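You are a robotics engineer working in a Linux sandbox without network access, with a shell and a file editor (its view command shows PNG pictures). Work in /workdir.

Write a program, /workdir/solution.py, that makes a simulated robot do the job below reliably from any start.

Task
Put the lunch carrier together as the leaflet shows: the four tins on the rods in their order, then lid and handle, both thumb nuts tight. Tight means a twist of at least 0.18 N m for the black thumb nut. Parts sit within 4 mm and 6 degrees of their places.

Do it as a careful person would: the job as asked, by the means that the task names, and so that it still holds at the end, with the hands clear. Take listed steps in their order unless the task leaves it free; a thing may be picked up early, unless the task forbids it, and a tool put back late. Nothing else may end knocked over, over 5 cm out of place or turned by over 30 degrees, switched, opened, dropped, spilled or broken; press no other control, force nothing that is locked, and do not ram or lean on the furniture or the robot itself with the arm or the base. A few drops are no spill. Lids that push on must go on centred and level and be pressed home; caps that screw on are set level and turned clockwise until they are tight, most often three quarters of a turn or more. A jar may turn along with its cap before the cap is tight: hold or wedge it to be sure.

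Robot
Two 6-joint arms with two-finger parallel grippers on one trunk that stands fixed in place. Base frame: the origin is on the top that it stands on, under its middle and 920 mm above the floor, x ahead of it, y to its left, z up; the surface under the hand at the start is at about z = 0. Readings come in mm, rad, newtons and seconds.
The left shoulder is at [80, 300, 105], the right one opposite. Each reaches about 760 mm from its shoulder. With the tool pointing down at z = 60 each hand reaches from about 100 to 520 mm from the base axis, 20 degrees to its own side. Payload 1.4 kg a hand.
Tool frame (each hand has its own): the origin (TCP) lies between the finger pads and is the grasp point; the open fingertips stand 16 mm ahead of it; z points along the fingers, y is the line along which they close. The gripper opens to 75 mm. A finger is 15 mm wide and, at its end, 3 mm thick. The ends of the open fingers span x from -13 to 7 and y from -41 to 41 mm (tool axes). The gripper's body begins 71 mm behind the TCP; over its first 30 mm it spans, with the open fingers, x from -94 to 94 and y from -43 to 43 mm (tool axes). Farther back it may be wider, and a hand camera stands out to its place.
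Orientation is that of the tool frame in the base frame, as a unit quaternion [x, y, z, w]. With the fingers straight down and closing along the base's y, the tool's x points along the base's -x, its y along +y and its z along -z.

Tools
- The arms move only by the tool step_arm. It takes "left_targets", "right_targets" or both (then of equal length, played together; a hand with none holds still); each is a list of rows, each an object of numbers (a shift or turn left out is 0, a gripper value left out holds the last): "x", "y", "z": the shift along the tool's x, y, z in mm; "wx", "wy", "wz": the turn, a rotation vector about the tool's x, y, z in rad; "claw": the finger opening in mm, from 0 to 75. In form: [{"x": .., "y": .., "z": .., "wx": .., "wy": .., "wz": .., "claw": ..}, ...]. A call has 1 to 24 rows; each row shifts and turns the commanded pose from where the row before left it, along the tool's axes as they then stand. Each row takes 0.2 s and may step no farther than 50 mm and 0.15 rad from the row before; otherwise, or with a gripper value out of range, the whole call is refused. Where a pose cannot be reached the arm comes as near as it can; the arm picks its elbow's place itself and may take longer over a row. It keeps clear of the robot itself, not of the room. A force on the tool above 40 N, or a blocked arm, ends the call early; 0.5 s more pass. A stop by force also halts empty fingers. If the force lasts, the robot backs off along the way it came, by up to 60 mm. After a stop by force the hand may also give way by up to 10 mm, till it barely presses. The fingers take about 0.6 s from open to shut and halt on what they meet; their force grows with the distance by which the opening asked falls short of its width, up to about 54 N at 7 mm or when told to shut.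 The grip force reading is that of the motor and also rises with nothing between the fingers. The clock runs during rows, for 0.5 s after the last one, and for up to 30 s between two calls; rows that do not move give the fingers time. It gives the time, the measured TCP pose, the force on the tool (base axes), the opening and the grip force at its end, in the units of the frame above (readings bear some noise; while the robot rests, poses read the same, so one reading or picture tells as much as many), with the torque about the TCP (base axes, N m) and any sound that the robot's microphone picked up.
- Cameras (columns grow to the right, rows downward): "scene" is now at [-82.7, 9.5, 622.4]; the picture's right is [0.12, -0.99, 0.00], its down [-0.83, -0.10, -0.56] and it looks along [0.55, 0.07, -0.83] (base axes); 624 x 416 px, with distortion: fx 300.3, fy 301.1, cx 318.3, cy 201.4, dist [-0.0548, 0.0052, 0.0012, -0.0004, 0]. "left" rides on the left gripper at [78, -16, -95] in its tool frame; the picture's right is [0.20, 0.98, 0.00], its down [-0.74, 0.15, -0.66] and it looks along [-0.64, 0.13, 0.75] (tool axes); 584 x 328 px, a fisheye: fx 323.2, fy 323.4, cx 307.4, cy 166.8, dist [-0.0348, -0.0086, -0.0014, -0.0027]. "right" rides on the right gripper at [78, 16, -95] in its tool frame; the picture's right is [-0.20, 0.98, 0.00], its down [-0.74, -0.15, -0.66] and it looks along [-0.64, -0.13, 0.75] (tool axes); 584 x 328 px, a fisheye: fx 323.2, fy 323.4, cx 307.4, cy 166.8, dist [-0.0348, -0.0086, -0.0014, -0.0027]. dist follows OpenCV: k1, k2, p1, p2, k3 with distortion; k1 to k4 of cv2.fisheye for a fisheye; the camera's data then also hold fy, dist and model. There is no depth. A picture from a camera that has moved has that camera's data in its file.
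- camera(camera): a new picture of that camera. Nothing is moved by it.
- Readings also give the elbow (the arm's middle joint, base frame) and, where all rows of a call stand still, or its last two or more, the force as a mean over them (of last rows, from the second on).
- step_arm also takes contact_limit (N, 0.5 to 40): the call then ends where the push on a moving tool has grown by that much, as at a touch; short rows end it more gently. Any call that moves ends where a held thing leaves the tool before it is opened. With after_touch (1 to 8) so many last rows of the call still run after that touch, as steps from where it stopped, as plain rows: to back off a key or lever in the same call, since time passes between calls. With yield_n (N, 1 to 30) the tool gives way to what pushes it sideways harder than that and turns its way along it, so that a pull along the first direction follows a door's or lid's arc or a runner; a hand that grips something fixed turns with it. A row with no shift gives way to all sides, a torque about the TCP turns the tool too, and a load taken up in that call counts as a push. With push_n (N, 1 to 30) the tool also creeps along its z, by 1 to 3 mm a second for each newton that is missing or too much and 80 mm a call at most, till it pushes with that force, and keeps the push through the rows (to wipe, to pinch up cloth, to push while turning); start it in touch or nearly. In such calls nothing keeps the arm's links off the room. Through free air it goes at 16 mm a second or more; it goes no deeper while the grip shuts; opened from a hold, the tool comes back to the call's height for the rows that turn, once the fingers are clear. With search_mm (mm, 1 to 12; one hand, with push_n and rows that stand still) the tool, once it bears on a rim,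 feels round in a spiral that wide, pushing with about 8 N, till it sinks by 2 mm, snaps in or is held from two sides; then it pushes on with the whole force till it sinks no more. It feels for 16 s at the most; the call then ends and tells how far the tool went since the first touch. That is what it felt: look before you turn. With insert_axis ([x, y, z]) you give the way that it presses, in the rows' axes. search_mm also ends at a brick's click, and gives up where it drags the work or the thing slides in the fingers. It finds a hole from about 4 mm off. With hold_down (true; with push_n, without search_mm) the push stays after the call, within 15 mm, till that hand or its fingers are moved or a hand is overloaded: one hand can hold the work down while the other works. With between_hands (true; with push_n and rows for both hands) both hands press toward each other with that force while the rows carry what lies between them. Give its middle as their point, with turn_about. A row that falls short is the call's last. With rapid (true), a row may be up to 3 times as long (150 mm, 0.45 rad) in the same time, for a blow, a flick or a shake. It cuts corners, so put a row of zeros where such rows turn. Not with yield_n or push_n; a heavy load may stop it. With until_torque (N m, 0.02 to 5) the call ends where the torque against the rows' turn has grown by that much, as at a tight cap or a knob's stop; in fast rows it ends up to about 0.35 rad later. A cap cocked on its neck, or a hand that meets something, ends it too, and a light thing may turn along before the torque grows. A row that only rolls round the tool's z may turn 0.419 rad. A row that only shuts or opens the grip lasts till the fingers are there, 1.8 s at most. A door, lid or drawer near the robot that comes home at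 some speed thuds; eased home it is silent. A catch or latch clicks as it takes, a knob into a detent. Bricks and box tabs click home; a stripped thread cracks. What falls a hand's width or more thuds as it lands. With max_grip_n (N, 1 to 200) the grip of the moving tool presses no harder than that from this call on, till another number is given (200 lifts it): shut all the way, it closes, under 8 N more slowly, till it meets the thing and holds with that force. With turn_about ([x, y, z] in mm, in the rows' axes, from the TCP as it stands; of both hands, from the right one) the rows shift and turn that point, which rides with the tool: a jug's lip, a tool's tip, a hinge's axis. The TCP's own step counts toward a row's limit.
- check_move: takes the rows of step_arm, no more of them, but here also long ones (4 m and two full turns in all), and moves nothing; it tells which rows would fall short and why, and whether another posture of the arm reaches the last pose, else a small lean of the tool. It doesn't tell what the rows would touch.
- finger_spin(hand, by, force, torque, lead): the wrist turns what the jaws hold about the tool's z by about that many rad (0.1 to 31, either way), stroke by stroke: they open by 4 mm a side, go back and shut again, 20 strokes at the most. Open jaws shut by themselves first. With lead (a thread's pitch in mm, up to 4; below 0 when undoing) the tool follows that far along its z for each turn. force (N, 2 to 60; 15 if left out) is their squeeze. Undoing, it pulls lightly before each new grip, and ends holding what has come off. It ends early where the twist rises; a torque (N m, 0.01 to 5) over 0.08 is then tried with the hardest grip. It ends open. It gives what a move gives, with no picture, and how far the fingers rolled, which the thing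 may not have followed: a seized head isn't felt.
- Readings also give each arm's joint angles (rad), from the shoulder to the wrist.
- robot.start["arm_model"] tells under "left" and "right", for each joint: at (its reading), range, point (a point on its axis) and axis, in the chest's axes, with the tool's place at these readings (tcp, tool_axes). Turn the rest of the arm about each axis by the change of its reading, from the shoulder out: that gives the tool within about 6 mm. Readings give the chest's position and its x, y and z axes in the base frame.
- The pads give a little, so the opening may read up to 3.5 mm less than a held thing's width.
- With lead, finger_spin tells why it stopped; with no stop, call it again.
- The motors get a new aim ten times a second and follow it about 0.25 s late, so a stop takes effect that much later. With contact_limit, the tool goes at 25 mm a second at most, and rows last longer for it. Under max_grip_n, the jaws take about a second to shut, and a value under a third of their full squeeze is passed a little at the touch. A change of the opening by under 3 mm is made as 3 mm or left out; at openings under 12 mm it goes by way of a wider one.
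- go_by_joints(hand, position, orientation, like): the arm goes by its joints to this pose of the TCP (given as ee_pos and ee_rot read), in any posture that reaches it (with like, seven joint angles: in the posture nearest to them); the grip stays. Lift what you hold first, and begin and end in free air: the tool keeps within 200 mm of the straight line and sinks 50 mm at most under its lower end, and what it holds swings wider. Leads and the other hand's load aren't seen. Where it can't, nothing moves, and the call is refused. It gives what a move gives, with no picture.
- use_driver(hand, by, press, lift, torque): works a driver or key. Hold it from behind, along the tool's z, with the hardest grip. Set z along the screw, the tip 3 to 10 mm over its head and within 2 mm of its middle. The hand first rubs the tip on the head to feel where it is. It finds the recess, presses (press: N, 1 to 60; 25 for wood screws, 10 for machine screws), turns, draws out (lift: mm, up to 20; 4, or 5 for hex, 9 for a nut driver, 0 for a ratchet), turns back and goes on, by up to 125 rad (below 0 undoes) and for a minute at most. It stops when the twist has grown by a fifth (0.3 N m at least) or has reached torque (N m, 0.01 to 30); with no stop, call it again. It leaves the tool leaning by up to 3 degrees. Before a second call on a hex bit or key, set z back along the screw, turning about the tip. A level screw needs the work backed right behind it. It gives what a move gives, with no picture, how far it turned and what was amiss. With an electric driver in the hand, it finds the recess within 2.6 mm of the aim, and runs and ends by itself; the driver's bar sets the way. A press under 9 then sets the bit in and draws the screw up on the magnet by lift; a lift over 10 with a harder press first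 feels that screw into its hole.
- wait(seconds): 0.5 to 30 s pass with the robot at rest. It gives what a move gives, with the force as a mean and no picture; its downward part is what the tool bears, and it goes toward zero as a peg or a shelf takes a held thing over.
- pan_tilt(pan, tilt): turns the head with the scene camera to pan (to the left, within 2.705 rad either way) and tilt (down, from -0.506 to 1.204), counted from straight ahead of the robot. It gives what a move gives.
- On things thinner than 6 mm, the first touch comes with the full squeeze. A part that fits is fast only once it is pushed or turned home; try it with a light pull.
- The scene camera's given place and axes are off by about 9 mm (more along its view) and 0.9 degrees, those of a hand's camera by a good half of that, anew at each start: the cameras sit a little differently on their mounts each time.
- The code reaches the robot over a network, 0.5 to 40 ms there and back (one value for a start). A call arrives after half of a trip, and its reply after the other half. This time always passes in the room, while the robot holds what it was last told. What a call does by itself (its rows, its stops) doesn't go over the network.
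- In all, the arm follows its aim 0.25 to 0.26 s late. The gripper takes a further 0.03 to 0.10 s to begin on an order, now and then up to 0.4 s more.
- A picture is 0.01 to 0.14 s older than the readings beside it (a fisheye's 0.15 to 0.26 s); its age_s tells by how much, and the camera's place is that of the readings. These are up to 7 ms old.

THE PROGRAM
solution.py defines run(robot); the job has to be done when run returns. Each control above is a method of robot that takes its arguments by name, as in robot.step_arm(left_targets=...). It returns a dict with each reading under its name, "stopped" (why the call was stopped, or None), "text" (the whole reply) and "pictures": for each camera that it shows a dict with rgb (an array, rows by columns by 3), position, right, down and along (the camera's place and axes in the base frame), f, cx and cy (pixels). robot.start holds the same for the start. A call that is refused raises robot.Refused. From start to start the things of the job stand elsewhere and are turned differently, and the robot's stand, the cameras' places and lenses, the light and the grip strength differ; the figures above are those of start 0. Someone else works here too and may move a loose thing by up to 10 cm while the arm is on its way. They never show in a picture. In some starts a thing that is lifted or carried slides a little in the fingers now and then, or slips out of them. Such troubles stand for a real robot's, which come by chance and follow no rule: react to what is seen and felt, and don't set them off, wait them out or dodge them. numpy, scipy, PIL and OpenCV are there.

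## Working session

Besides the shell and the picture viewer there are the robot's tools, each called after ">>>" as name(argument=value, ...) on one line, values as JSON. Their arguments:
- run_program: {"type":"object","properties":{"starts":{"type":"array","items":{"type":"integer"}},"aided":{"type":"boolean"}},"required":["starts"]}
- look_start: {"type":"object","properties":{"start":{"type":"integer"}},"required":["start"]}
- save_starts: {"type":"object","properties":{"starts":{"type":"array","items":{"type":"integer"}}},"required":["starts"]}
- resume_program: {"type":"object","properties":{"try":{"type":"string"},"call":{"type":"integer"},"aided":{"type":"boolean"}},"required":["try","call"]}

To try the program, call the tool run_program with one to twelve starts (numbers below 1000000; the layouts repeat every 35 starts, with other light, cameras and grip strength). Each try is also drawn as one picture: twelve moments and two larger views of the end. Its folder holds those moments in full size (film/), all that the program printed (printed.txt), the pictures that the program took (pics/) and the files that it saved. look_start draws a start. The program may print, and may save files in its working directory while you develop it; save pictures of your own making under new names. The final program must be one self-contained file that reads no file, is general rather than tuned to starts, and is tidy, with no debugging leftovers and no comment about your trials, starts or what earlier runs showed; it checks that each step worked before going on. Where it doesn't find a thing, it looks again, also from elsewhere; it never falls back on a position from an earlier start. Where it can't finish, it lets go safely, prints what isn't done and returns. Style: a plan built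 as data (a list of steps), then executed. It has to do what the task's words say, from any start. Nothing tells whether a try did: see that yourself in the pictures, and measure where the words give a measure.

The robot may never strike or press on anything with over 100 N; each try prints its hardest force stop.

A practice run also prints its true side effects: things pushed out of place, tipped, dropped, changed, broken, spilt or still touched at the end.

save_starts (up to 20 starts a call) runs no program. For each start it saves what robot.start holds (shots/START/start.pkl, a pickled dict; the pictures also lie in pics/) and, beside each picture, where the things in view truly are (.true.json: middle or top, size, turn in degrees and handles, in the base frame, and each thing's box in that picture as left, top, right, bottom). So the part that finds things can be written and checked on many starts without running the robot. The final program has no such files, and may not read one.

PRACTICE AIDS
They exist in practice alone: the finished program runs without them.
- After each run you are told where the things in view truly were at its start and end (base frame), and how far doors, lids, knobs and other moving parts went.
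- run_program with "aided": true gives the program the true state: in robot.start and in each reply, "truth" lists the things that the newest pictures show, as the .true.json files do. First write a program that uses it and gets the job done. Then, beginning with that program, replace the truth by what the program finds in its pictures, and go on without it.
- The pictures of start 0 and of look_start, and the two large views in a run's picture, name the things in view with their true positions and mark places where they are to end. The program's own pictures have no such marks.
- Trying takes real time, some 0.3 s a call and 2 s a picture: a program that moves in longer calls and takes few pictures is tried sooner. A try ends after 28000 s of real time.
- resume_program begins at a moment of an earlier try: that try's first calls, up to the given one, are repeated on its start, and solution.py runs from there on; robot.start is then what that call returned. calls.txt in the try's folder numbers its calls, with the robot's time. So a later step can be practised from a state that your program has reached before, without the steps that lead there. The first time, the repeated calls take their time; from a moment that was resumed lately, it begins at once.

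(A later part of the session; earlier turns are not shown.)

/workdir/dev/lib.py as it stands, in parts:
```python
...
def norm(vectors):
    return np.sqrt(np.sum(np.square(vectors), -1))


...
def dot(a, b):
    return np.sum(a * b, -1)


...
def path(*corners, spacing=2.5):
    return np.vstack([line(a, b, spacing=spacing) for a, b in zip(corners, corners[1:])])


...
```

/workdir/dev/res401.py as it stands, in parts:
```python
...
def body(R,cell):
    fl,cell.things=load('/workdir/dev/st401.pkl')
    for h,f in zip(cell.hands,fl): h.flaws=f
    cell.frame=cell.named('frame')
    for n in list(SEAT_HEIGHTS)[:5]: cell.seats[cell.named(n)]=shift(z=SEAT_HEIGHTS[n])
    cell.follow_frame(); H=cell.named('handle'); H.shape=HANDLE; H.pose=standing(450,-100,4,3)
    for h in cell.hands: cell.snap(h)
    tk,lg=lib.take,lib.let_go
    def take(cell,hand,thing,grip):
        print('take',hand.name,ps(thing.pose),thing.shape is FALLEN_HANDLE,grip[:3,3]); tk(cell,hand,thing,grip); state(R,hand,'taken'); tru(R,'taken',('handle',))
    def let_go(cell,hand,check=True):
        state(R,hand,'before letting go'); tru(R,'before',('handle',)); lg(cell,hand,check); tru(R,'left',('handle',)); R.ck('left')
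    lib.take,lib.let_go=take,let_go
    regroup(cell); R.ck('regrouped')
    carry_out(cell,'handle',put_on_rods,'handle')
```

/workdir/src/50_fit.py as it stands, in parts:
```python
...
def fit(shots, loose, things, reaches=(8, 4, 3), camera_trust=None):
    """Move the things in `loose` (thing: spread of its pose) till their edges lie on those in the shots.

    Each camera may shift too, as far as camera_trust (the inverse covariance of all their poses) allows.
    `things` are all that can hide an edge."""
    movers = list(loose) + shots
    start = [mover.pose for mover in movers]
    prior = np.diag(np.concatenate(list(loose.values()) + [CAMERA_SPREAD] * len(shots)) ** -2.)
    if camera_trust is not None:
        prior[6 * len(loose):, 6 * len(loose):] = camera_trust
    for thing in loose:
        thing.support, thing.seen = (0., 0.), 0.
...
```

View /workdir/runs/038_start1237/film.png

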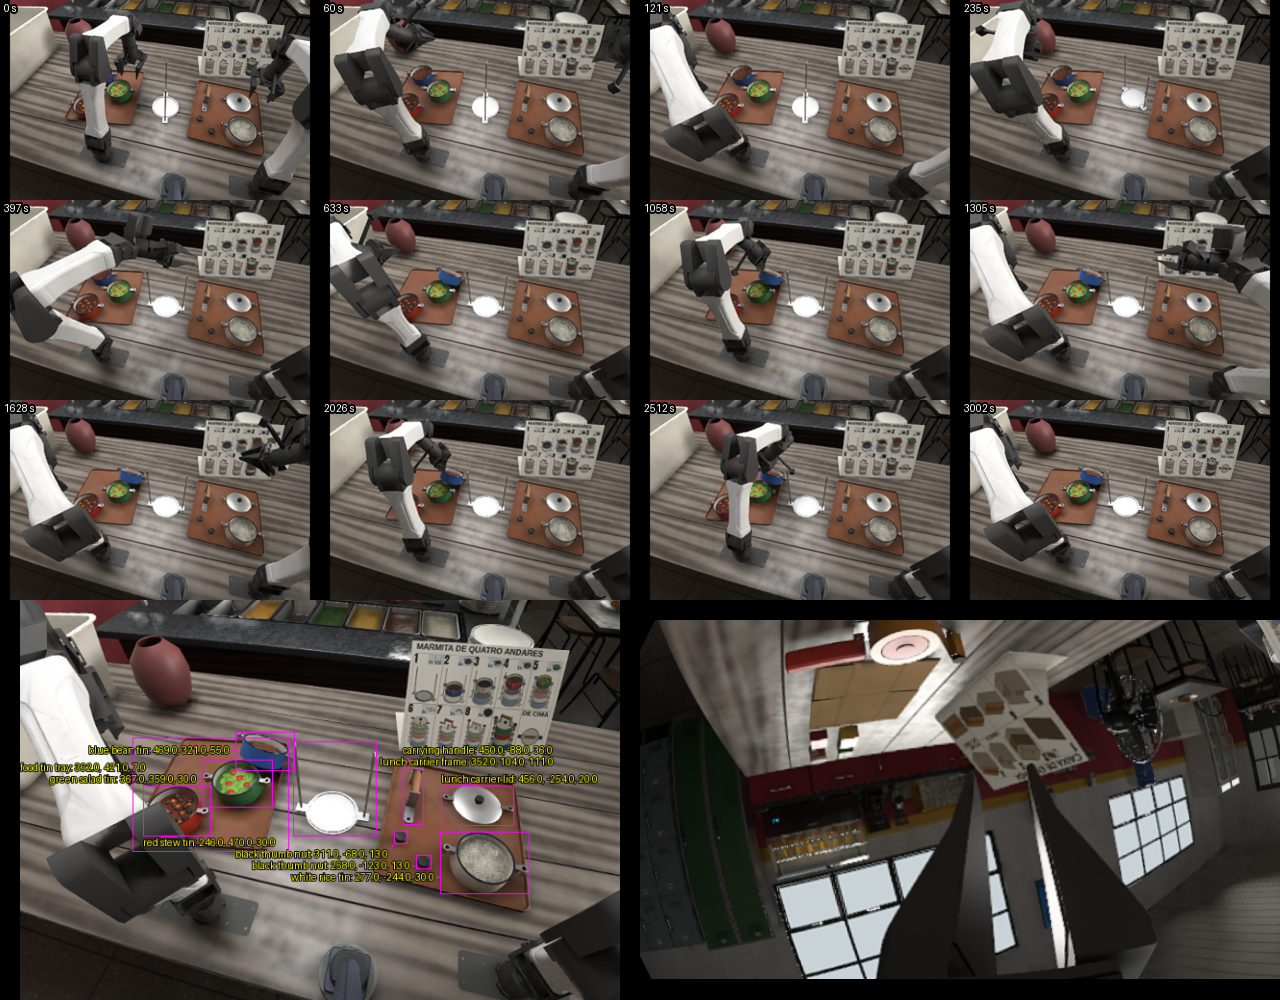

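```bash
cd /workdir && cat src/60_find.py src/50_fit.py; awk 'NR>=150 && NR<=420' runs/038_start1237/calls.txt | tr '\n' ';' | sed 's/ s step_arm/ S/g; s/ s camera/ C/g' | cut -c1-4000
```

```text
# ---------------------------------------------------------------- finding things on the table

CELL = 2.
WORK_AREA = (0., 700., -620., 820.)
LEVEL = 1e-5


class GroundPlan:
    """Many pictures laid over each other on level planes: what lies at a plane's height stands out there."""

    def __init__(self, shots, area):
        self.shots, self.corner, self.kept = shots, np.array(area[::2]), {}
        self.size = tuple(8 * math.ceil((high - low) / CELL / 8) for low, high in (area[:2], area[2:]))
        self.fields = [self.edge_field(shot) for shot in shots]

    @staticmethod
    def edge_field(shot):
        """Per pixel: the structure tensor of its edge, and whether no hand covers it."""
        free = np.pad(np.ones(np.array(shot.rgb.shape[:2]) - 4, np.float32), 2)
        for pose, solid in shot.hands():
            points = carry(pose, solid.points)
            if dot(points - shot.pose[:3, 3], shot.pose[:3, 2]).min() > 10:
                cv2.fillConvexPoly(free, cv2.convexHull(shot.project(points).round().astype(np.int32)), 0)
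        return np.float16(np.dstack([shot.edge_tensors(), free]))

    def place(self, cell):
        return self.corner + CELL * np.asarray(cell)

    def pixel_maps(self, shot, height):
        """Where each cell shows in the shot, and how that changes along x and y."""
        x, y = np.meshgrid(*[low + CELL * (np.arange(0, n, 8) + 3.5) for low, n in zip(self.corner, self.size)],
                           indexing="ij")
        pixels = shot.project(np.dstack([x, y, np.full_like(x, height)])).astype(np.float32)
        return [cv2.resize(grid, self.size[::-1]) for grid in (pixels, *np.gradient(pixels, axis=(0, 1)))]

    def edges(self, height):
        """Per cell the mean edge as a complex number: its strength, and twice the angle of its normal."""
        if height not in self.kept:
            total, seen = np.zeros(self.size, np.complex64), np.ones(self.size, np.float32)
            for shot, edge_field in zip(self.shots, self.fields):
                pixels, by_x, by_y = self.pixel_maps(shot, height)
                values = sampled(np.float32(edge_field), pixels)
                at = values[..., 3] > 0.9
                (xx, xy, yy, _), (u, v) = values[at].T, (by_x[at] + 1j * by_y[at]).T
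                doubled = xx * u * u + 2 * xy * u * v + yy * v * v
                size = xx * abs(u) ** 2 + 2 * xy * (u * v.conj()).real + yy * abs(v) ** 2
                weight = np.minimum(np.abs((u * v.conj()).imag) / (8 * CELL) ** 2, 1)
                total[at] += weight * doubled * (xx + yy) / (size + 1e-6)
                seen[at] += weight
            self.kept[height] = scipy.fft.fft2(total / seen)
        return self.kept[height]

    def brightness(self, height):
        total, seen = 0, 0.5
        for shot, edge_field in zip(self.shots, self.fields):
            grey, free = shot.rgb.mean(2, dtype=np.float32) + 10, np.float32(edge_field[..., 3])
            pixels = self.pixel_maps(shot, height)[0]
            total, seen = total + sampled(free * np.log(grey / np.median(grey)), pixels), seen + sampled(free, pixels)
        return total / seen

    def match(self, edges, foot, yaws):
        """Per cell: how well the level ones of these edges match at the best of the yaws, and that yaw."""
        edges = edges[np.abs(edges[:, 5]) < 0.1]
        heights = 2 * np.round((foot + edges[:, 2]) / 2)
        best, best_yaw = np.full(self.size, -1.), np.zeros(self.size)
        for yaw in yaws:
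            tangents = (edges[:, 3] + 1j * edges[:, 4]) * np.exp(1j * yaw)
            points = ((edges[:, 0] + 1j * edges[:, 1]) * np.exp(1j * yaw) + 1j * tangents * edges[:, 6]) / CELL
            spectrum = 0
            for height in set(heights):
                template, at = np.zeros(self.size, np.complex64), heights == height
                np.add.at(template, (points[at].real.round().astype(int), points[at].imag.round().astype(int)),
                          -tangents[at] ** 2)
                spectrum = spectrum + self.edges(height) * scipy.fft.fft2(template).conj()
            score = scipy.fft.ifft2(spectrum).real / len(edges)
            best_yaw[score > best], best = yaw, np.maximum(best, score)
        return best, best_yaw

    def peaks(self, score, count, apart, taken=()):
        """The cells of the highest scores, some way apart, and outside the things that are taken."""
        places, score, cells = self.place(np.dstack(np.indices(self.size))), score.copy(), []
        for thing in taken:
            inside = 22 if thing.shape in HANDLES else 0.6 * thing.shape.radius + 10
            score[norm(places - thing.pose[:2, 3]) < inside] = -np.inf
        for _ in range(count):
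            cells.append(np.unravel_index(score.argmax(), self.size))
            score[norm(places - self.place(cells[-1])) < apart] = -np.inf
        return cells

    def guesses(self, shape, foot, count, taken=()):
        """Likely poses of a shape whose foot is at that height."""
        if shape is NUT:
            light = self.brightness(foot + 14)
            score = np.minimum(cv2.erode(cv2.GaussianBlur(cv2.dilate(light, np.ones((13, 13))), (0, 0), 2), None), 0.3)
            score, yaw = score - cv2.dilate(light, np.ones((7, 7))), np.zeros(self.size)
            score = score * np.maximum(self.match(shape.body, foot, [0])[0], 0)
        else:
            period = 2 * math.pi if shape is FALLEN_HANDLE else math.pi
            score, yaw = self.match(shape.edges, foot, np.arange(0, period, 5 / shape.radius))
        return [standing(*self.place(cell), foot, yaw[cell]) for cell in self.peaks(score, count, 25, taken)]


def standing_spread(across, up=0.3):
    return np.array([LEVEL, LEVEL, across / 80, across, across, up])


def leaning_spread(across):
    return np.array([4 * DEG, 4 * DEG, across / 80, across, across, 4])


def can_lean(thing):
    """Whether it may come to rest aslant, on a tray's rim or stuck on a rod."""
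    return thing.shape in (TIN, LID, *HANDLES)


def best_shots(shots, thing, things, count):
    worth = [len(seen_edges(shot, thing, things)[0]) / norm(shot.pose[:3, 3] - thing.pose[:3, 3]) for shot in shots]
    return [copy.copy(shots[i]) for i in np.argsort(worth)[::-1][:count] if worth[i] > 0]


def wall_colour(shots, tin, things):
    """The colour of a tin's outside, as the logarithms of red, green and blue over the pictures' own means."""
    wall, colours = Shape(ring(61, 28), NO_EDGES, TIN.solids), []
    for shot in shots:
        pixels = seen_edges(shot, Thing("", wall, tin.pose), things)[2]
        if len(pixels):
            colours.append(np.log((sampled(shot.rgb, pixels[None])[0] + 8.) / (shot.rgb.mean((0, 1)) + 8)))
    return np.median(np.vstack(colours), 0) if colours else np.zeros(3)


def colour_name(colour):
    return ("red", "green", "blue")[colour.argmax()] if np.ptp(colour) > 0.17 else "white"


def likeness(thing):
    """How much better than just enough the last fit has matched the thing; a slant takes more proof."""
    body, ends = thing.support
    if thing.shape in (TRAY, NUT):
        return body - (0.7 if thing.shape is TRAY else 0.6)
    if body < 0.45 or ends < 0.3:
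        return -1.
    return body + ends - 0.9 - min(0.15, 0.04 * tilt_of(thing.pose) / DEG)


def choose_pose(thing, rivals):
    """Give the thing the pose of the likeliest of these fits; returns whether any is good enough."""
    best = max(rivals, key=likeness, default=None)
    if best is None or likeness(best) <= 0:
        return False
    thing.shape, thing.pose = best.shape, levelled(best.pose) if tilt_of(best.pose) < 2.5 * DEG else best.pose
    return True


def identify(plan, thing, feet, known, aslant=False):
    """Put the thing where the pictures show its shape best, away from the known things; False if nowhere."""
    taken, rivals = [other for other in known if (other.shape is TRAY) == (thing.shape is TRAY)], []
    ways = [(standing_spread(3), (6, 3))] + aslant * [(leaning_spread(5), (12, 8, 5, 3))]
    count = 12 if thing.shape is NUT else 6
    shapes = HANDLES if aslant and thing.shape in HANDLES else [thing.shape]
    guesses = [(shape, pose) for shape in shapes for foot in feet for pose in plan.guesses(shape, foot, count, taken)]
    for shape, pose in guesses:
        for spread, reaches in ways:
            rival = Thing(thing.name, shape, pose)
            shots = best_shots(plan.shots, rival, known + [rival], 8)
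            if shots:
                fit(shots, {rival: spread}, known + [rival], reaches)
            if likeness(rival) > 0 and (thing.shape is not TIN
                                        or thing.name.startswith(colour_name(wall_colour(shots, rival, known + [rival])))):
                rivals.append(rival)
    return choose_pose(thing, rivals)


def tin_rims(shots):
    """Four round stand-ins for the tins, found while the cameras' heights are still unsure."""
    plan, rim = GroundPlan(shots, WORK_AREA), TIN.body[TIN.body[:, 2] > 50]
    score = np.max([plan.match(rim, foot, [0])[0] for foot in range(-12, 21, 4)], 0)
    shape = Shape(TIN.body, NO_EDGES, TIN.solids[:1])
    return [Thing("tin", shape, standing(*plan.place(cell), TRAY_FLOOR, 0)) for cell in plan.peaks(score, 4, 100)
            if score[cell] > 0.45 * score.max()]


# ---------------------------------------------------------------- fitting shapes to the edges in pictures

@dataclass(eq=False)
class Thing:
    name: str
    shape: Shape
    pose: np.ndarray
    support: tuple = (0., 0.)     # the share of its body's and of its ends' edges that the last fit found
    seen: float = 0.              # the same for all its edges together


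FINGER = [Solid([(x, y, z) for z, xs, thick in layers for x in xs for y in (0, thick)]) for layers in (
    ((16, (-6, 6), 3), (0, (-20, 7), 5.5), (-14, (-31, 8), 8.5)),
    ((-14, (-31, 8), 8.5), (-55, (-93, 10), 27), (-70, (-93, 10), 27)))]
PALM = [block((-95, 11), (-50, 50), (-88, -55)), block((-74, -14), (-30, 30), (-200, -88))]
CAMERA_SPREAD = np.r_[[0.12 * DEG] * 3, [0.8] * 3]


def hand_solids(tool, opening):
    """(pose, solid) for the two fingers and the palm."""
    fingers = [tool @ np.diag([1., side, 1, 1]) @ shift(y=opening / 2) for side in (1, -1)]
    return [(pose, solid) for pose in fingers for solid in FINGER] + [(tool, solid) for solid in PALM]


def seen_edges(shot, thing, things):
    """The thing's edge points in the shot, unhidden: (their indices, places, pixels, normals in the picture)."""
    eye, edges = shot.pose[:3, 3], thing.shape.edges
    points, tangents = carry(thing.pose, edges[:, :3]), edges[:, 3:6] @ thing.pose[:3, :3].T
    across = np.cross(tangents, unit(points - eye))
    points = points + edges[:, 6:] * (unit(across) + edges[:, 6:] * np.cross(unit(across), tangents)
                                      / dot(points - eye, np.cross(tangents, unit(across)))[:, None])
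    pixels = shot.project(points)
    index = np.flatnonzero((pixels > 4).all(1) & (pixels < np.array(shot.rgb.shape[1::-1]) - 5).all(1)
                           & (norm(across) > 0.2))
    screens = [(pose, solid, 2.) for pose, solid in shot.hands()]
    screens += [(other.pose, solid, -0.4) for other in things for solid in other.shape.solids]
    for pose, solid, grown in screens:
        local = carry(inverse(pose), np.vstack([eye, points[index]]))
        index = index[~solid.hides(local[0], local[1:], grown)]
    along = unit(shot.project(points[index] + 0.1 * tangents[index]) - pixels[index])
    return index, points[index], pixels[index], along[:, ::-1] * [1, -1]


def sampled(image, pixels):
    pixels = pixels.astype(np.float32)
    return cv2.remap(image, pixels[..., 0], pixels[..., 1], cv2.INTER_LINEAR, borderMode=cv2.BORDER_REPLICATE)


def edge_candidates(shot, pixels, normals, reach):
    """The best few edges along each normal: their offsets in pixels and their strengths from 0 to 1."""
    offsets = np.arange(-reach, reach + 0.1, 0.5)
    tangents = normals[:, None, ::-1] * [1, -1]
    spots = pixels[:, None] + offsets[:, None] * normals[:, None]
    by_x, by_y = [sum(sampled(image, spots + side * tangents) for side in (-1.3, 0, 1.3)) / 3
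                  for image in shot.gradients()]
    across = norm(by_x * normals[:, None, :1] + by_y * normals[:, None, 1:])
    aligned = across ** 2 / (norm(by_x) ** 2 + norm(by_y) ** 2 + 1e-9)
    before, here, after = across[:, :-2], across[:, 1:-1], across[:, 2:]
    strength = (here > before) * (here >= after) * here ** 2 / (here ** 2 + 0.035 ** 2) * aligned[:, 1:-1] ** 3
    offset = offsets[1:-1] + 0.25 * (after - before) / np.maximum(2 * here - before - after, 1e-9)
    best = np.argsort(-strength, 1)[:, :3 + int(reach // 4)]
    strength = np.take_along_axis(strength, best, 1)
    return np.where(strength > 0, np.take_along_axis(offset, best, 1), 0), strength


def fit(shots, loose, things, reaches=(8, 4, 3), camera_trust=None):
    """Move the things in `loose` (thing: spread of its pose) till their edges lie on those in the shots.

    Each camera may shift too, as far as camera_trust (the inverse covariance of all their poses) allows.
    `things` are all that can hide an edge."""
    movers = list(loose) + shots
    start = [mover.pose for mover in movers]
    prior = np.diag(np.concatenate(list(loose.values()) + [CAMERA_SPREAD] * len(shots)) ** -2.)
    if camera_trust is not None:
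        prior[6 * len(loose):, 6 * len(loose):] = camera_trust
    for thing in loose:
        thing.support, thing.seen = (0., 0.), 0.
    for reach in reaches:
        slopes, offsets, strengths, owners = [], [], [], []
        for s, shot in enumerate(shots, len(loose)):
            for t, thing in enumerate(loose):
                index, points, pixels, normals = seen_edges(shot, thing, things)
                if not len(index):
                    continue
                by_shift = dot(shot.project(points + 0.1 * np.eye(3)[:, None]) - pixels, normals).T / 0.1
                slope = np.zeros((len(index), len(movers), 6))
                for k, sign in ((t, 1), (s, -1)):
                    slope[:, k] = sign * np.c_[np.cross(points - movers[k].pose[:3, 3], by_shift), by_shift]
                offset, strength = edge_candidates(shot, pixels, normals, reach)
                slopes.append(slope.reshape(len(index), -1))
                offsets.append(offset)
                strengths.append(strength)
                owners.append(2 * t + (index >= len(thing.shape.body)))
        if not slopes:
            return
        slopes, offsets, strengths, owners = map(np.concatenate, (slopes, offsets, strengths, owners))
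        moved = np.concatenate([step_between(a, mover.pose) for a, mover in zip(start, movers)])
        step = np.zeros(len(prior))
        for blur in np.geomspace(reach / 2.5, max(0.6, reach / 10), 12):
            likely = strengths * np.exp(-0.5 * ((offsets - (slopes @ step)[:, None]) / blur) ** 2)
            likely /= likely.sum(1, keepdims=True) + 0.15
            trust = 0.3 / (blur ** 2 + 0.3)
            normal = trust * (slopes.T * likely.sum(1)) @ slopes + prior
            step = np.linalg.solve(normal, trust * slopes.T @ dot(likely, offsets) - prior @ moved)
        for mover, own in zip(movers, step.reshape(-1, 6)):
            mover.pose = nudged(mover.pose, own)
    found = (strengths * (np.abs(offsets - (slopes @ step)[:, None]) < 1)).max(1)
    hits, counts = np.bincount(owners, found, 2 * len(loose)), np.bincount(owners, minlength=2 * len(loose)) + 5
    for thing, own_hits, own_counts in zip(loose, hits.reshape(-1, 2), counts.reshape(-1, 2)):
        thing.support, thing.seen = tuple(own_hits / own_counts), own_hits.sum() / own_counts.sum()


def paleness(shot, nut, moves):
    """How light the picture is where the black nut would show after each move, as a logarithm; its top may glare."""
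    spots = carry(moves @ nut.pose, np.transpose(combinations([-6, 0, 6], [-6, 0, 6], [6, 10, 14])))
    darker = np.sort(sampled(shot.rgb, shot.project(spots)).mean(2))[:, :18]
    return np.log((darker.mean(1) + 15) / (shot.rgb.mean() + 15))


def edge_scores(shot, thing, things, moves, first_edge=0):
    """How well each of the moves (base axes) lays the thing's edges on those in the shot, from -1 to 1."""
    index, points, _, normals = seen_edges(shot, thing, things)
    chosen = np.flatnonzero(index >= first_edge)[::1 + len(index) * len(moves) // 400000]
    if not len(chosen):
        return np.zeros(len(moves))
    x, y = normals[chosen].T
    xx, xy, yy = np.moveaxis(sampled(shot.edge_tensors(), shot.project(carry(moves, points[chosen]))), -1, 0)
    return ((xx - yy) * (x * x - y * y) + 4 * xy * x * y).sum(1) / (len(chosen) + 10)


def other_guesses(shots, thing, things, doubtful):
    """Poses beyond the reach of a fit: the thing turned about its axis, or, if its place is doubtful, shifted."""
    guesses = []
    if thing.shape in (TIN, LID):
        turns = thing.pose @ turn(Z, np.arange(-25, 25, 0.5) * DEG) @ inverse(thing.pose)
        best = turns[np.argmax(sum(edge_scores(shot, thing, things, turns, len(thing.shape.body)) for shot in shots))]
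        guesses += [best @ thing.pose] if abs(yaw_of(best)) > 2.5 * DEG else []
    if doubtful:
        shot, across = shots[-1], np.arange(-21, 22, 1.)
        shifts = shift(*shot.pose[:3, :3] @ combinations(across, across, [-12, 0, 12]))
        shifts = shifts[np.abs(shifts[:, 2, 3]) < 9]
        scores = edge_scores(shot, thing, things, shifts)
        if thing.shape is NUT:
            scores = scores - 0.15 * paleness(shot, thing, shifts)
        for _ in range(4):
            best = shifts[scores.argmax()]
            guesses.append(best @ thing.pose)
            scores[norm((shifts - best)[:, :3, 3] @ shot.pose[:3, :2]) < 3] = -np.inf
    return guesses


def best_fit(shots, loose, things):
    """Fit from several beginnings, and keep what finds the most edges; returns whether all is there."""
    movers, results = list(loose) + shots, []
    expected = {thing: thing.pose for thing in loose}

    def states():
        return [vars(mover).copy() for mover in movers]

    def restore(saved):
        for mover, state in zip(movers, saved):
            vars(mover).update(state)

    def margin(thing):
        pale = paleness(shots[-1], thing, shift()[None])[0] + 0.5 if thing.shape is NUT else 0
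        return thing.seen - 0.28 - 0.008 * min(norm((thing.pose - expected[thing])[:3, 3]), 12) - 0.4 * max(pale, 0)

    def attempt(reaches):
        fit(shots, loose, things, reaches)
        results.append((sum(thing.support[1] + 2 * margin(thing) for thing in loose), states()))

    def best():
        return max(results, key=lambda result: result[0])[1]

    start = states()
    for reaches in ((4, 3, 2), (9, 5, 3, 2), (20, 12, 7, 4, 2)):
        restore(start)
        attempt(reaches)
    for thing in loose:
        restore(so_far := best())
        for guess in other_guesses(shots, thing, things, margin(thing) < 0.1):
            restore(so_far)
            thing.pose = guess
            attempt((6, 3, 2))
    restore(best())
    return all(margin(thing) > 0 for thing in loose)
150 365.6 S;151 370.9 S;152 372.9 S;153 373.6 S;154 374.8 S;155 376.8 S;156 378.7 S;157 383.6 S;158 383.7 C;159 387.9 S;160 387.9 C;161 391.5 S;162 391.6 C;163 394.6 S;164 394.6 C;165 397.0 S;166 397.0 C;167 401.0 S;168 401.1 C;169 403.5 S;170 403.5 C;171 409.0 S;172 412.2 S;173 412.2 C;174 416.8 S;175 416.9 C;176 422.3 S;177 424.8 S;178 424.9 C;179 428.9 S;180 428.9 C;181 431.9 S;182 431.9 C;183 434.3 S;184 434.4 C;185 438.6 S;186 438.6 C;187 442.2 S;188 446.4 S;189 446.4 C;190 450.6 S;191 450.7 C;192 454.3 S;193 454.3 C;194 457.3 S;195 457.4 C;196 459.7 S;197 459.8 C;198 463.8 S;199 463.8 C;200 466.2 S;201 466.3 C;202 471.7 S;203 474.8 S;204 474.9 C;205 479.5 S;206 479.5 C;207 484.9 S;208 487.5 S;209 487.5 C;210 491.5 S;211 491.6 C;212 494.6 S;213 494.6 C;214 497.0 S;215 497.0 C;216 501.2 S;217 501.3 C;218 504.9 S;219 536.1 S;220 536.2 C;221 538.5 S;222 539.5 S;223 539.5 C;224 542.0 S;225 543.0 S;226 544.0 S;227 544.9 S;228 545.9 S;229 547.0 S;230 549.2 S;231 567.6 S;232 568.7 S;233 569.5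 S;234 570.6 S;235 573.0 S;236 578.0 S;237 582.2 S;238 582.2 C;239 586.5 S;240 586.5 C;241 590.1 S;242 590.1 C;243 593.1 S;244 593.2 C;245 595.6 S;246 595.6 C;247 599.6 S;248 599.7 C;249 602.1 S;250 602.1 C;251 607.5 S;252 610.7 S;253 610.7 C;254 615.3 S;255 615.4 C;256 620.8 S;257 623.3 S;258 623.4 C;259 627.4 S;260 627.4 C;261 630.4 S;262 630.5 C;263 632.8 S;264 632.9 C;265 637.1 S;266 637.1 C;267 640.7 S;268 644.9 S;269 644.9 C;270 649.1 S;271 649.2 C;272 652.8 S;273 652.8 C;274 655.8 S;275 655.8 C;276 658.2 S;277 658.3 C;278 662.3 S;279 662.3 C;280 664.7 S;281 664.8 C;282 670.2 S;283 673.3 S;284 673.4 C;285 678.0 S;286 678.0 C;287 683.5 S;288 686.1 S;289 686.1 C;290 690.1 S;291 690.2 C;292 693.1 S;293 693.2 C;294 695.6 S;295 695.6 C;296 699.8 S;297 699.9 C;298 703.4 S;299 737.4 S;300 737.5 C;301 741.6 S;302 741.7 C;303 745.1 S;304 745.1 C;305 748.1 S;306 748.2 C;307 750.8 S;308 750.8 C;309 755.0 S;310 755.0 C;311 757.6 S;312 757.7 C;313 763.1 S;314 766.2 S;315 766.3 C;316 771.1 S;317 771.1 C;318 776.5 S;319 779.1 S;320 779.1 C;321 783.3 S;322 783.4 C;323 786.2 S;324 786.2 C;325 788.8 S;326 788.8 C;327 793.4 S;328 793.5 C;329 796.9 S;330 801.1 S;331 801.1 C;332 805.3 S;333 805.4 C;334 809.0 S;335 809.0 C;336 812.2 S;337 812.2 C;338 815.0 S;339 815.1 C;340 819.3 S;341 819.4 C;342 821.8 S;343 821.8 C;344 827.2 S;345 830.6 S;346 830.6 C;347 835.5 S;348 835.5 C;349 840.9 S;350 843.5 S;351 843.5 C;352 847.5 S;353 847.6 C;354 850.6 S;355 850.6 C;356 853.2 S;357 853.3 C;358 857.5 S;359 857.5 C;360 861.1 S;361 894.9 S;362 894.9 C;363 899.4 S;364 899.4 C;365 903.2 S;366 903.3 C;367 906.5 S;368 906.5 C;369 909.1 S;370 909.2 C;371 913.4 S;372 913.4 C;373 915.9 S;374 915.9 C;375 921.4 S;376 924.6 S;377 924.6 C;378 929.3 S;379 929.3 C;380 934.7 S;381 937.3 S;382 937.3 C;383 941.4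 S;384 941.4 C;385 944.2 S;386 944.2 C;387 946.9 S;388 946.9 C;389 951.5 S;390 951.5 C;391 955.3 S;392 959.8 S;393 959.8 C;394 964.2 S;395 964.3 C;396 968.7 S;397 968.8 C;398 971.6 S;399 971.6 C;400 975.0 S;401 975.1 C;402 978.7 S;403 978.8 C;404 981.6 S;405 981.6 C;406 987.0 S;407 990.4 S;408 990.4 C;409 995.5 S;410 995.5 C;411 1001.0 S;412 1003.5 S;413 1003.6 C;414 1007.8 S;415 1007.8 C;416 1010.8 S;417 1010.9 C;418 1014.5 S;419 1014.5 C;420 1019.1 S;
```

```bash
cd /workdir && export OMP_NUM_THREADS=1 && cat > /tmp/gb.py <<'EOF'
import sys,time; sys.path.insert(0,'/workdir/dev')
from lib import *
def g2(middles, radii, others, other_radii):
    return np.min([(norm(middles - other[..., None, :]) - radii).min(-1) - radius
                   for other, radius in zip(np.moveaxis(others, -2, 0), other_radii)], 0)
def g3(middles, radii, others, other_radii):
    def one(m,o):
        return (np.sqrt(np.maximum(dot(m,m)[...,None]+dot(o,o)[...,None,:]-2*m@np.swapaxes(o,-1,-2),0))-radii[:,None]-other_radii).min((-1,-2))
    return one(middles,others)
r=np.random.default_rng(0)
for N,M in((2,95),(24,95),(600,190)):
    a,b=r.normal(0,200,(N,70,3)),r.normal(0,200,(M,3)); ra,rb=r.random(70),r.random(M)
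    for f in(gap_between,g2,g3):
        t=time.time(); n=20 if N<100 else 1
        for _ in range(n): v=f(a,ra,b,rb)
        print(N,f.__name__,'%.1f ms'%((time.time()-t)/n*1e3),v[:2])
EOF
python3 /tmp/gb.py; grep -l "Not seen" runs/03[0-8]_*/printed.txt runs/02[5-9]_*/printed.txt 2>/dev/null | while read f; do echo "$f: $(grep -c 'Not seen' $f) $(grep 'Not seen' $f | sort | uniq -c | tr '\n' ' ') | $(tail -1 $f | cut -c1-50)"; done; ls runs/038_start1237/pics | sed -n '120,200p' | grep png | tr '\n' ' '; ls runs/038_start1237/film
```

```text
2 gap_between 0.4 ms [27.25183063 22.06482268]
2 g2 1.1 ms [27.25183063 22.06482268]
2 g3 0.1 ms [27.25183063 22.06482268]
24 gap_between 6.4 ms [11.7614389  27.20005091]
24 g2 4.5 ms [11.7614389  27.20005091]
24 g3 0.8 ms [11.7614389  27.20005091]
600 gap_between 618.4 ms [29.24724464 22.1996903 ]
600 g2 189.6 ms [29.24724464 22.1996903 ]
600 g3 54.1 ms [29.24724464 22.1996903 ]
runs/032_start401/printed.txt: 15      15 Not seen: handle  | Not done: put the handle on the rods; start the le
runs/038_start1237/printed.txt: 15      15 Not seen: blue tin  | Not done: put the blue tin on the rods; put the wh
1057_right.png 1059_right.png 1063_left.png 1068_left.png 106_left.png 1070_left.png 1072_left.png 1074_left.png 1076_left.png 1078_left.png 1080_left.png 1083_left.png 1085_left.png 1088_left.png 108_left.png 1090_left.png 1092_left.png 1094_left.png 1096_left.png 1099_right.png 1101_right.png 1103_right.png 1105_right.png 1107_right.png 1109_right.png 110_left.png 1111_right.png 1114_right.png 1116_right.png 1119_right.png 1121_right.png 1123_right.png 1125_right.png 1127_right.png 112_left.png 1131_left.png 1133_left.png 1135_left.png 1137_left.png 1139_left.png 1141_left.png 00_0s.png
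01_60s.png
02_121s.png
03_235s.png
04_397s.png
05_633s.png
06_1058s.png
07_1305s.png
08_1628s.png
09_2026s.png
10_2512s.png
11_3002s.png
```

```bash
cd /workdir && cat src/40_shapes.py src/30_shot.py; cat dev/mont.py | head -30; cat dev/res401.py | head -50
```

```text
# ---------------------------------------------------------------- shapes: edges to look for, solids that hide and block

class Solid:
    """The convex hull of some points."""

    def __init__(self, points):
        self.points = np.array(points, float)
        self.planes = np.unique(ConvexHull(self.points).equations.round(4), axis=0)
        self.low, self.high = self.points.min(0), self.points.max(0)

    def distance(self, points, within):
        """From each point to the solid; right to a few mm up to `within`."""
        distance = norm(np.maximum(np.maximum(self.low - points, points - self.high), 0))
        near = distance < within
        by_planes = (points[near] @ self.planes[:, :3].T + self.planes[:, 3]).max(-1)
        distance[near] = np.where(distance[near] > 0, np.maximum(distance[near], by_planes), by_planes)
        return distance

    def hides(self, eye, points, grown):
        outside = self.planes[:, :3] @ eye + self.planes[:, 3] - grown
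        rate = (points - eye) @ self.planes[:, :3].T
        crossing = -outside / np.where(np.abs(rate) < 1e-9, 1e-9, rate)
        return np.where(rate <= -1e-9, crossing, 0).max(1) < np.where(rate > -1e-9, crossing, 1).min(1, initial=1)


def drum(radius, bottom, top, x=0., top_radius=None):
    angles = np.linspace(0, 2 * math.pi, 24 if radius > 20 else 10, endpoint=False)
    return Solid([(x + r * math.cos(a), r * math.sin(a), z) for a in angles
                  for r, z in ((radius, bottom), (top_radius or radius, top))])


def block(xs, ys, zs):
    return Solid(np.transpose(combinations(xs, ys, zs)))


def edge_points(points, tangents, thickness):
    """Rows of (point, tangent, signed offset): an edge itself, or the two outlines of a tube around it."""
    return np.vstack([np.c_[points, tangents, np.full(len(points), offset)] for offset in {thickness, -thickness}])


def ring(radius, z, x=0., tube=0., spacing=None):
    count = round(2 * math.pi * radius / (spacing or (4 if radius > 20 else 2)))
    angles = np.arange(count) * 2 * math.pi / count
    cos, sin, zero = np.cos(angles), np.sin(angles), np.zeros(count)
    return edge_points(np.c_[x + radius * cos, radius * sin, zero + z], np.c_[-sin, cos, zero], tube)


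def line(start, end, tube=0., spacing=2.5):
    start, end = np.array(start, float), np.array(end, float)
    count = math.ceil(norm(end - start) / spacing)
    points = start + ((np.arange(count) + 0.5) / count)[:, None] * (end - start)
    return edge_points(points, np.tile(unit(end - start), (count, 1)), tube)


def upright(radius, bottom, top, x=0., spacing=2.5):
    return line((x, 0, bottom), (x, 0, top), radius, spacing)


def path(*corners, spacing=2.5):
    return np.vstack([line(a, b, spacing=spacing) for a, b in zip(corners, corners[1:])])


def on_both_sides(*edges):
    edges = np.vstack(edges)
    return np.vstack([edges, edges * [-1, -1, 1, -1, -1, 1, 1]])


@dataclass(eq=False)
class Shape:
    """Origin under the middle, x towards an eyelet."""
    body: np.ndarray
    ends: np.ndarray
    solids: list
    holes: np.ndarray = field(default_factory=lambda: np.zeros((1, 3)))    # where the rods go in

    def __post_init__(self):
        self.edges = np.vstack([self.body, self.ends])
        self.points = np.vstack([solid.points for solid in self.solids])
        self.radius, self.height = norm(self.points[:, :2]).max(), self.points[:, 2].max()

    def moved(self, pose):
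        body, ends = (np.c_[carry(pose, edges[:, :3]), edges[:, 3:6] @ pose[:3, :3].T, edges[:, 6]]
                      for edges in (self.body, self.ends))
        return Shape(body, ends, [Solid(carry(pose, solid.points)) for solid in self.solids])


def eyelets(z):
    return np.array([[ROD_X, 0, z], [-ROD_X, 0, z]])


NO_EDGES = np.zeros((0, 7))
ROD_X, ROD_TOP, TRAY_FLOOR = 80., 222., 4.
TIN = Shape(
    np.vstack([ring(59.7, 50.9, tube=1.3), ring(59.8, 5.5), ring(54.5, 0), upright(59.8, 8, 47)]),
    on_both_sides(ring(8.8, 48.3, ROD_X), ring(4, 48.3, ROD_X), ring(8.8, 30.7, ROD_X), ring(4, 30.7, ROD_X),
                  upright(8.8, 32, 47, ROD_X, 1.5),
                  *[line((62, y, z), (72, y, z), spacing=2) for y in (5.7, -5.7) for z in (31.5, 47.5)]),
    [drum(59.8, 5.5, 50), drum(54.5, 0, 5.5), block((-74, 74), (-5.7, 5.7), (31.5, 47.5))]
    + [drum(8.8, 30.7, 48.3, x) for x in (ROD_X, -ROD_X)], eyelets(30.7))
FRAME = Shape(
    np.vstack([ring(66, 6.5), ring(59.5, 8.8)]),
    on_both_sides(path((67, 12.7, 6.5), (92.5, 12.7, 6.5), (92.5, -12.7, 6.5), (67, -12.7, 6.5)),
                  upright(2.8, 8, 209, ROD_X, 4), upright(3.1, 212, 220.5, ROD_X, 1.5),
                  ring(1.9, ROD_TOP, ROD_X, spacing=0.7)),
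    [drum(66, 0, 6.5), block((-92.5, 92.5), (-12.7, 12.7), (0, 6.5))]
    + [drum(2.8, 6.5, ROD_TOP, x) for x in (ROD_X, -ROD_X)])
ROD = Shape(NO_EDGES, NO_EDGES, [drum(12, 0, ROD_TOP + 6)])    # with some allowance for where it may trail
LID = Shape(
    np.vstack([ring(61.8, 9), ring(10.3, 31), ring(10.3, 20.7), upright(10.3, 22, 30)]),
    on_both_sides(ring(8.8, 14.9, ROD_X), ring(3.9, 14.9, ROD_X), ring(8.8, 6, ROD_X),
                  line((63, 5.8, 14), (72, 5.8, 14)), line((63, -5.8, 14), (72, -5.8, 14))),
    [drum(61.8, 8, 16, top_radius=20), drum(10.3, 16, 31)] + [drum(8.8, 6, 14.9, x) for x in (ROD_X, -ROD_X)], eyelets(6))
HANDLE = Shape(
    line((-30, 0, 53), (30, 0, 53), 9.9),
    on_both_sides(ring(11.6, 7.1, ROD_X), ring(4, 7.1, ROD_X),
                  path((74, 12, 6.2), (40.5, 12, 6.2), (40.5, 12, 63), (40.5, -12, 63), (40.5, -12, 6.2), (74, -12, 6.2))),
    [block((-40, 40), (-7, 7), (46, 60))] + [block((39 * side, 41 * side), (-12, 12), (0, 63)) for side in (1, -1)]
    + [block((41 * side, 88 * side), (-9, 9), (0, 6)) for side in (1, -1)], eyelets(0))
ON_ITS_SIDE = shift(y=31.5, z=12) @ turn(X, math.pi / 2)
FALLEN_HANDLE = Shape(
    HANDLE.body,
    on_both_sides(*[path((78, y, 6), (40.5, y, 6), (40.5, y, 63), (36.5, y, 63), (36.5, y, 0), (78, y, 0))
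                    for y in (12, -12)],
                  *[line((x, -12, z), (x, 12, z)) for x, z in ((40.5, 63), (36.5, 63), (36.5, 0))]),
    HANDLE.solids[:1] + [block(np.multiply(side, xs), (-12, 12), (0, top)) for side in (1, -1)
                         for xs, top in (((36.5, 40.5), 63), ((40.5, 90), 6))]).moved(ON_ITS_SIDE)
HANDLES = HANDLE, FALLEN_HANDLE
NUT = Shape(
    np.vstack([ring(13.5, 18), ring(13.5, 8.5), upright(13.5, 10, 17, spacing=1.5)]),
    np.vstack([ring(8.5, 1), upright(8.5, 2, 8, spacing=1.5)]),
    [drum(13.5, 8.5, 18), drum(8.5, 0, 8.5)])
TRAY = Shape(
    on_both_sides(line((164, -158, 14.5), (164, 158, 14.5), spacing=8),
                  line((-144, 178.5, 14.5), (144, 178.5, 14.5), spacing=8)),
    NO_EDGES,
    [block((-164, 164), (-178, 178), (0, TRAY_FLOOR))]
    + [block((156 * side, 163 * side), (-178, 178), (0, 14)) for side in (1, -1)]
    + [block((-164, 164), (170 * side, 177 * side), (0, 14)) for side in (1, -1)])


# ---------------------------------------------------------------- pictures of the hand cameras

class Shot:
    """A fisheye picture by one arm, with the read angles and openings of both: {arm: (angles, opening)}."""

    def __init__(self, arm, postures, picture):
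        self.arm, self.postures, self.read = arm, postures, postures[arm][0]
        self.rgb = np.asarray(picture["rgb"], np.uint8)
        self.focal, self.middle = np.array([[picture["f"], picture["fy"]], [picture["cx"], picture["cy"]]])
        self.bend = list(picture["dist"][:4])[::-1] + [1.]
        self.kept_gradients = None
        self.pose = arm.tool(arm.true(self.read)) @ arm.camera_on_tool()

    def hands(self):
        """(pose, solid) for the fingers and palms that may hide something."""
        own = self.pose @ inverse(self.arm.camera_on_tool())
        return [pair for arm, (read, opening) in self.postures.items()
                for pair in hand_solids(own if arm is self.arm else arm.tool(arm.true(read)), opening)]

    def rays(self, pixels):
        """Unit directions in the camera's axes."""
        flat = (pixels - self.middle) / self.focal
        angle = radius = norm(flat)
        for _ in range(6):
            angle = radius / np.polyval(self.bend, angle ** 2)
        return np.c_[unit(flat) * np.sin(angle)[:, None], np.cos(angle)]

    def project(self, points):
        local = (points - self.pose[:3, 3]) @ self.pose[:3, :3]
        angle = np.minimum(np.arctan2(norm(local[..., :2]), local[..., 2]), 1.4)
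        return self.middle + self.focal * unit(local[..., :2]) * (angle * np.polyval(self.bend, angle ** 2))[..., None]

    def gradients(self):
        """The change of colour per pixel to the right and downward, relative to the brightness around."""
        if self.kept_gradients is None:
            colour = cv2.GaussianBlur(self.rgb.astype(np.float32), (0, 0), 0.6)
            level = cv2.GaussianBlur(colour.mean(2), (0, 0), 6)[..., None] + 50
            self.kept_gradients = np.float16([cv2.Scharr(colour, -1, *way) / 32 / level for way in ((1, 0), (0, 1))])
        return np.float32(self.kept_gradients)

    def edge_tensors(self):
        """Per pixel the structure tensor (xx, xy, yy) of its edge, levelled out and a little blurred."""
        by_x, by_y = self.gradients()
        tensor = np.dstack([dot(by_x, by_x), dot(by_x, by_y), dot(by_y, by_y)])
        return cv2.GaussianBlur(tensor / (tensor[..., :1] + tensor[..., 2:] + 0.05 ** 2), (0, 0), 1.2)


def landmarks(shot):
    """Distinct spots of a picture: their pixels, rays and descriptions."""
    grey = cv2.cvtColor(shot.rgb, cv2.COLOR_RGB2GRAY)
    grey = (255 * np.minimum(grey / np.percentile(grey, 99), 1) ** 0.7).astype(np.uint8)
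    spots, words = cv2.SIFT_create(1500, contrastThreshold=0.015, enable_precise_upscale=True).detectAndCompute(grey, None)
    pixels = np.array([spot.pt for spot in spots]).reshape(-1, 2)
    keep = (norm(pixels - shot.middle) < 310) & (np.array([spot.size for spot in spots]) < 9)
    words = words[keep] if len(spots) else np.zeros((0, 128), np.float32)
    return pixels[keep], shot.rays(pixels[keep]), np.sqrt(words / words.sum(1, keepdims=True))


def shared_landmarks(shots):
    """For all pairs of pictures the spots that both show: (first picture, second picture, first ray, second ray)."""
    marks = [landmarks(shot) for shot in shots]
    found = []
    for i, (pixels_i, rays_i, words_i) in enumerate(marks):
        for j, (pixels_j, rays_j, words_j) in enumerate(marks[:i]):
            if min(len(words_i), len(words_j)) < 10 or norm(shots[i].pose[:3, 3] - shots[j].pose[:3, 3]) < 50:
                continue
            alike = words_i @ words_j.T
            own, best = np.arange(len(alike)), alike.argmax(1)
            mutual, first = alike.argmax(0)[best] == own, alike[own, best]
            alike[own, best] = 0
            keep = mutual & (1 - first < 0.56 * (1 - alike.max(1))) & (norm(pixels_i - pixels_j[best]) > 4)
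            if keep.sum() >= 6:
                found.append((np.full(keep.sum(), i), np.full(keep.sum(), j), rays_i[keep], rays_j[best[keep]]))
    if not found:
        raise Trouble("the pictures have nothing in common")
    return [np.concatenate(column) for column in zip(*found)]


class Calibration:
    """Finds the arms' flaws from pictures: the rays to each spot that two of them share have to meet."""

    def __init__(self, arms, shots):
        self.arms, self.shots = arms, shots
        self.mean = np.r_[np.zeros(6 * len(shots)), np.tile(FLAW_MEAN, len(arms))]
        self.spread = np.r_[np.tile(JOINT_SCATTER, len(shots)), np.tile(FLAW_SPREAD, len(arms))]
        self.state = self.mean.copy()
        self.moves = self.pose_cameras()
        self.pairs = shared_landmarks(shots)
        for tolerance in np.r_[np.geomspace(0.08, 0.001, 22), [0.001] * 5]:
            self.covariance = self.improve(tolerance)

    def pose_cameras(self):
        """Set the flaws and the cameras' poses from the state; returns how the poses change with it."""
        count, flaws = len(self.shots), len(FLAW_MEAN)
        moves = np.zeros((6 * count, len(self.state)))
        for arm, values in zip(self.arms, self.state[6 * count:].reshape(-1, flaws)):
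            arm.flaws = values.copy()
        for i, shot in enumerate(self.shots):
            arm, own, at = shot.arm, slice(6 * i, 6 * i + 6), 6 * count + flaws * self.arms.index(shot.arm)
            angles = arm.true(shot.read) + self.state[own]
            tool = arm.tool(angles)
            shot.pose = tool @ arm.camera_on_tool()
            joints, by_shoulder = arm.jacobian(angles, shot.pose[:3, 3]), np.eye(6)
            by_shoulder[3:, :3] = np.cross(np.eye(3), (shot.pose - arm.shoulder())[:3, 3]).T
            moves[own, own] = joints
            moves[own, at:at + flaws] = np.c_[joints, joints * arm.gravity(angles), np.kron(np.eye(2), tool[:3, :3]),
                                              by_shoulder]
        return moves

    def improve(self, tolerance):
        """One least-squares step, heeding rays that meet within about the tolerance; returns the state's covariance."""
        first, second, rays_a, rays_b = self.pairs
        poses = np.array([shot.pose for shot in self.shots])
        a = (poses[first, :3, :3] @ rays_a[:, :, None])[..., 0]
        b = (poses[second, :3, :3] @ rays_b[:, :, None])[..., 0]
        between = poses[second, :3, 3] - poses[first, :3, 3]
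        way = unit(between)
        size = np.hypot(norm(np.cross(way, a)), norm(np.cross(way, b))) + 0.05
        miss = dot(np.cross(a, b), way)
        meet = (dot(a - b, way) > -3 * tolerance) / (1 + (miss / size / tolerance) ** 2)
        weight = meet / size / (2 * tolerance)
        by_shift = (np.cross(a, b) - miss[:, None] * way) / norm(between)[:, None]
        slopes = np.c_[np.cross(a, np.cross(b, way)), -by_shift, np.cross(b, np.cross(way, a)), by_shift]
        columns = np.c_[6 * first[:, None] + np.arange(6), 6 * second[:, None] + np.arange(6)].ravel()
        slopes = scipy.sparse.csr_matrix(((slopes * weight[:, None]).ravel(), (np.arange(len(columns)) // 12, columns)),
                                         (len(first), len(self.moves)))
        covariance = np.linalg.inv(self.moves.T @ (slopes.T @ slopes).toarray() @ self.moves + np.diag(self.spread ** -2))
        self.state -= covariance @ (self.moves.T @ (slopes.T @ (miss * weight))
                                    + (self.state - self.mean) / self.spread ** 2)
        self.moves = self.pose_cameras()
        return covariance

    def anchor(self, loose, things):
        """Settle what rays alone leave open (scale, height, the level) by things of known size on the table."""
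        before = [shot.pose for shot in self.shots]
        trust = np.linalg.inv(self.moves @ self.covariance @ self.moves.T)
        fit(self.shots, loose, things, (16, 11, 7, 4, 3), trust)
        steps = np.concatenate([step_between(pose, shot.pose) for pose, shot in zip(before, self.shots)])
        self.state += self.covariance @ self.moves.T @ trust @ steps
        self.moves = self.pose_cameras()
import sys, cv2, numpy as np, os
# usage: mont.py out cols scale files...
out,cols,sc=sys.argv[1],int(sys.argv[2]),float(sys.argv[3]); fs=sys.argv[4:]
ims=[]
for f in fs:
    im=cv2.imread(f); im=cv2.resize(im,(int(584*sc),int(328*sc)),interpolation=cv2.INTER_CUBIC if sc>1 else cv2.INTER_AREA)
    cv2.putText(im,os.path.basename(f)[:-4],(4,16),0,.55,(0,255,255),1); ims.append(im)
while len(ims)%cols: ims.append(np.zeros_like(ims[0]))
cv2.imwrite(out,np.vstack([np.hstack(ims[i:i+cols]) for i in range(0,len(ims),cols)]))
from nutexp import *
def body(R,cell):
    fl,cell.things=load('/workdir/dev/st401.pkl')
    for h,f in zip(cell.hands,fl): h.flaws=f
    cell.frame=cell.named('frame')
    for n in list(SEAT_HEIGHTS)[:5]: cell.seats[cell.named(n)]=shift(z=SEAT_HEIGHTS[n])
    cell.follow_frame(); H=cell.named('handle'); H.shape=HANDLE; H.pose=standing(450,-100,4,3)
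    for h in cell.hands: cell.snap(h)
    tk,lg=lib.take,lib.let_go
    def take(cell,hand,thing,grip):
        print('take',hand.name,ps(thing.pose),thing.shape is FALLEN_HANDLE,grip[:3,3]); tk(cell,hand,thing,grip); state(R,hand,'taken'); tru(R,'taken',('handle',))
    def let_go(cell,hand,check=True):
        state(R,hand,'before letting go'); tru(R,'before',('handle',)); lg(cell,hand,check); tru(R,'left',('handle',)); R.ck('left')
    lib.take,lib.let_go=take,let_go
    regroup(cell); R.ck('regrouped')
    carry_out(cell,'handle',put_on_rods,'handle')
```

```bash
cd /workdir && P=runs/038_start1237/pics; ls $P | grep png | sort -n | awk -F_ '$1>=130 && $1<=290' | tr '\n' ' '; echo; L=$(ls $P | grep left.png | sort -n | awk -F_ '$1>=150' | head -16 | sed "s#^#$P/#"); python3 dev/mont.py /tmp/m.png 4 0.8 $L; cat $P/$(ls $P | grep left.json | sort -n | awk -F_ '$1>=160' | head -1); cat dev/sv.py | head -40
```

```text
131_left.png 133_left.png 135_left.png 139_right.png 141_right.png 143_right.png 145_right.png 147_right.png 150_right.png 152_right.png 155_right.png 158_right.png 161_right.png 163_right.png 165_right.png 168_right.png 170_right.png 174_left.png 177_left.png 189_left.png 191_left.png 193_left.png 195_left.png 198_left.png 200_left.png 202_left.png 205_left.png 207_left.png 211_left.png 213_left.png 215_left.png 217_left.png 219_left.png 223_right.png 225_right.png 227_right.png 229_right.png 231_right.png 233_right.png 235_right.png 239_right.png 241_right.png 244_right.png 246_right.png 248_right.png 251_right.png 253_right.png 257_left.png 260_left.png 276_left.png 278_left.png 280_left.png 282_left.png 284_left.png 287_left.png 289_left.png 
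{"position": [306.1, 198.2, 86.8], "right": [0.3494, 0.9035, -0.2482], "down": [-0.0481, 0.2818, 0.9582], "along": [0.9357, -0.3229, 0.1419], "f": 323.2, "cx": 307.4, "cy": 166.8, "fy": 323.4, "dist": [-0.0348, -0.0086, -0.0014, -0.0027], "model": "fisheye", "age_s": 0.229}# rebuild survey shots of a run and replay the survey
from wrap import *
from dv import zoom,sheet,overlay
import glob,resource
def rebuild(run,a,b,hands=None):
    L=load(f'runs/{run}/log.pkl'); F=L['pics']; L=L['log']; last=None; shots=[]; T={}
    for n,name,kw,r,st in L:
        if 'left_ee_pos' in r: last=r
        if hands is None and last: hands=[Hand(x,last) for x in('left','right')]
        if name=='camera' and a<=n<=b:
            f=F[n]; j=json.load(open(f[:-3]+'json')); j['rgb']=cv2.imread(f)[:,:,::-1]
            h=hands[kw['camera']=='right']; shots.append(Shot(h,{e:(e.reading(last),last[e.name+'_opening']) for e in hands},j))
            for t in r.get('truth') or []: T[t['name']]=t
    return hands,shots,T
def rss(): return resource.getrusage(resource.RUSAGE_SELF).ru_maxrss//1024
if __name__=='__main__':
    run,a,b=sys.argv[1],int(sys.argv[2]),int(sys.argv[3]); hands,shots,T=rebuild(run,a,b); print(len(shots),rss()); t0=time.process_time()
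    calibration=Calibration(hands,shots); print('cal',time.process_time()-t0,rss()); rims=tin_rims(shots); calibration.anchor({rim:standing_spread(8) for rim in rims},rims); print('rims',time.process_time()-t0,rss())
    plan,known=GroundPlan(shots,WORK_AREA),[]
    for name,shape in PARTS+[("tray",TRAY)]*2:
        thing=Thing(name,shape,np.eye(4)); ok=identify(plan,thing,[0 if shape in(FRAME,TRAY) else TRAY_FLOOR],known)
        if ok: known.append(thing)
        print(name,ok,ps(thing.pose),'%.0f s %d MB'%(time.process_time()-t0,rss()))
    ims=[]
    for k,t in T.items():
        if 'nut' in k:
            n=Thing('nut',NUT,standing(*t['centre'][:2],4,0)); others=[x for x in known if norm((x.pose-n.pose)[:2,3])>10]+[n]; S=best_shots(shots,n,others,8); fit(S,{n:standing_spread(3)},others,(6,3)); print(k,t['centre'],len(S),n.support); ims+=[zoom(s,n,others,150) for s in S]
    print([g[:2,3] for g in plan.guesses(NUT,4,12,[k for k in known if k.shape not in(TRAY,NUT)])]); sheet(ims,8)
```

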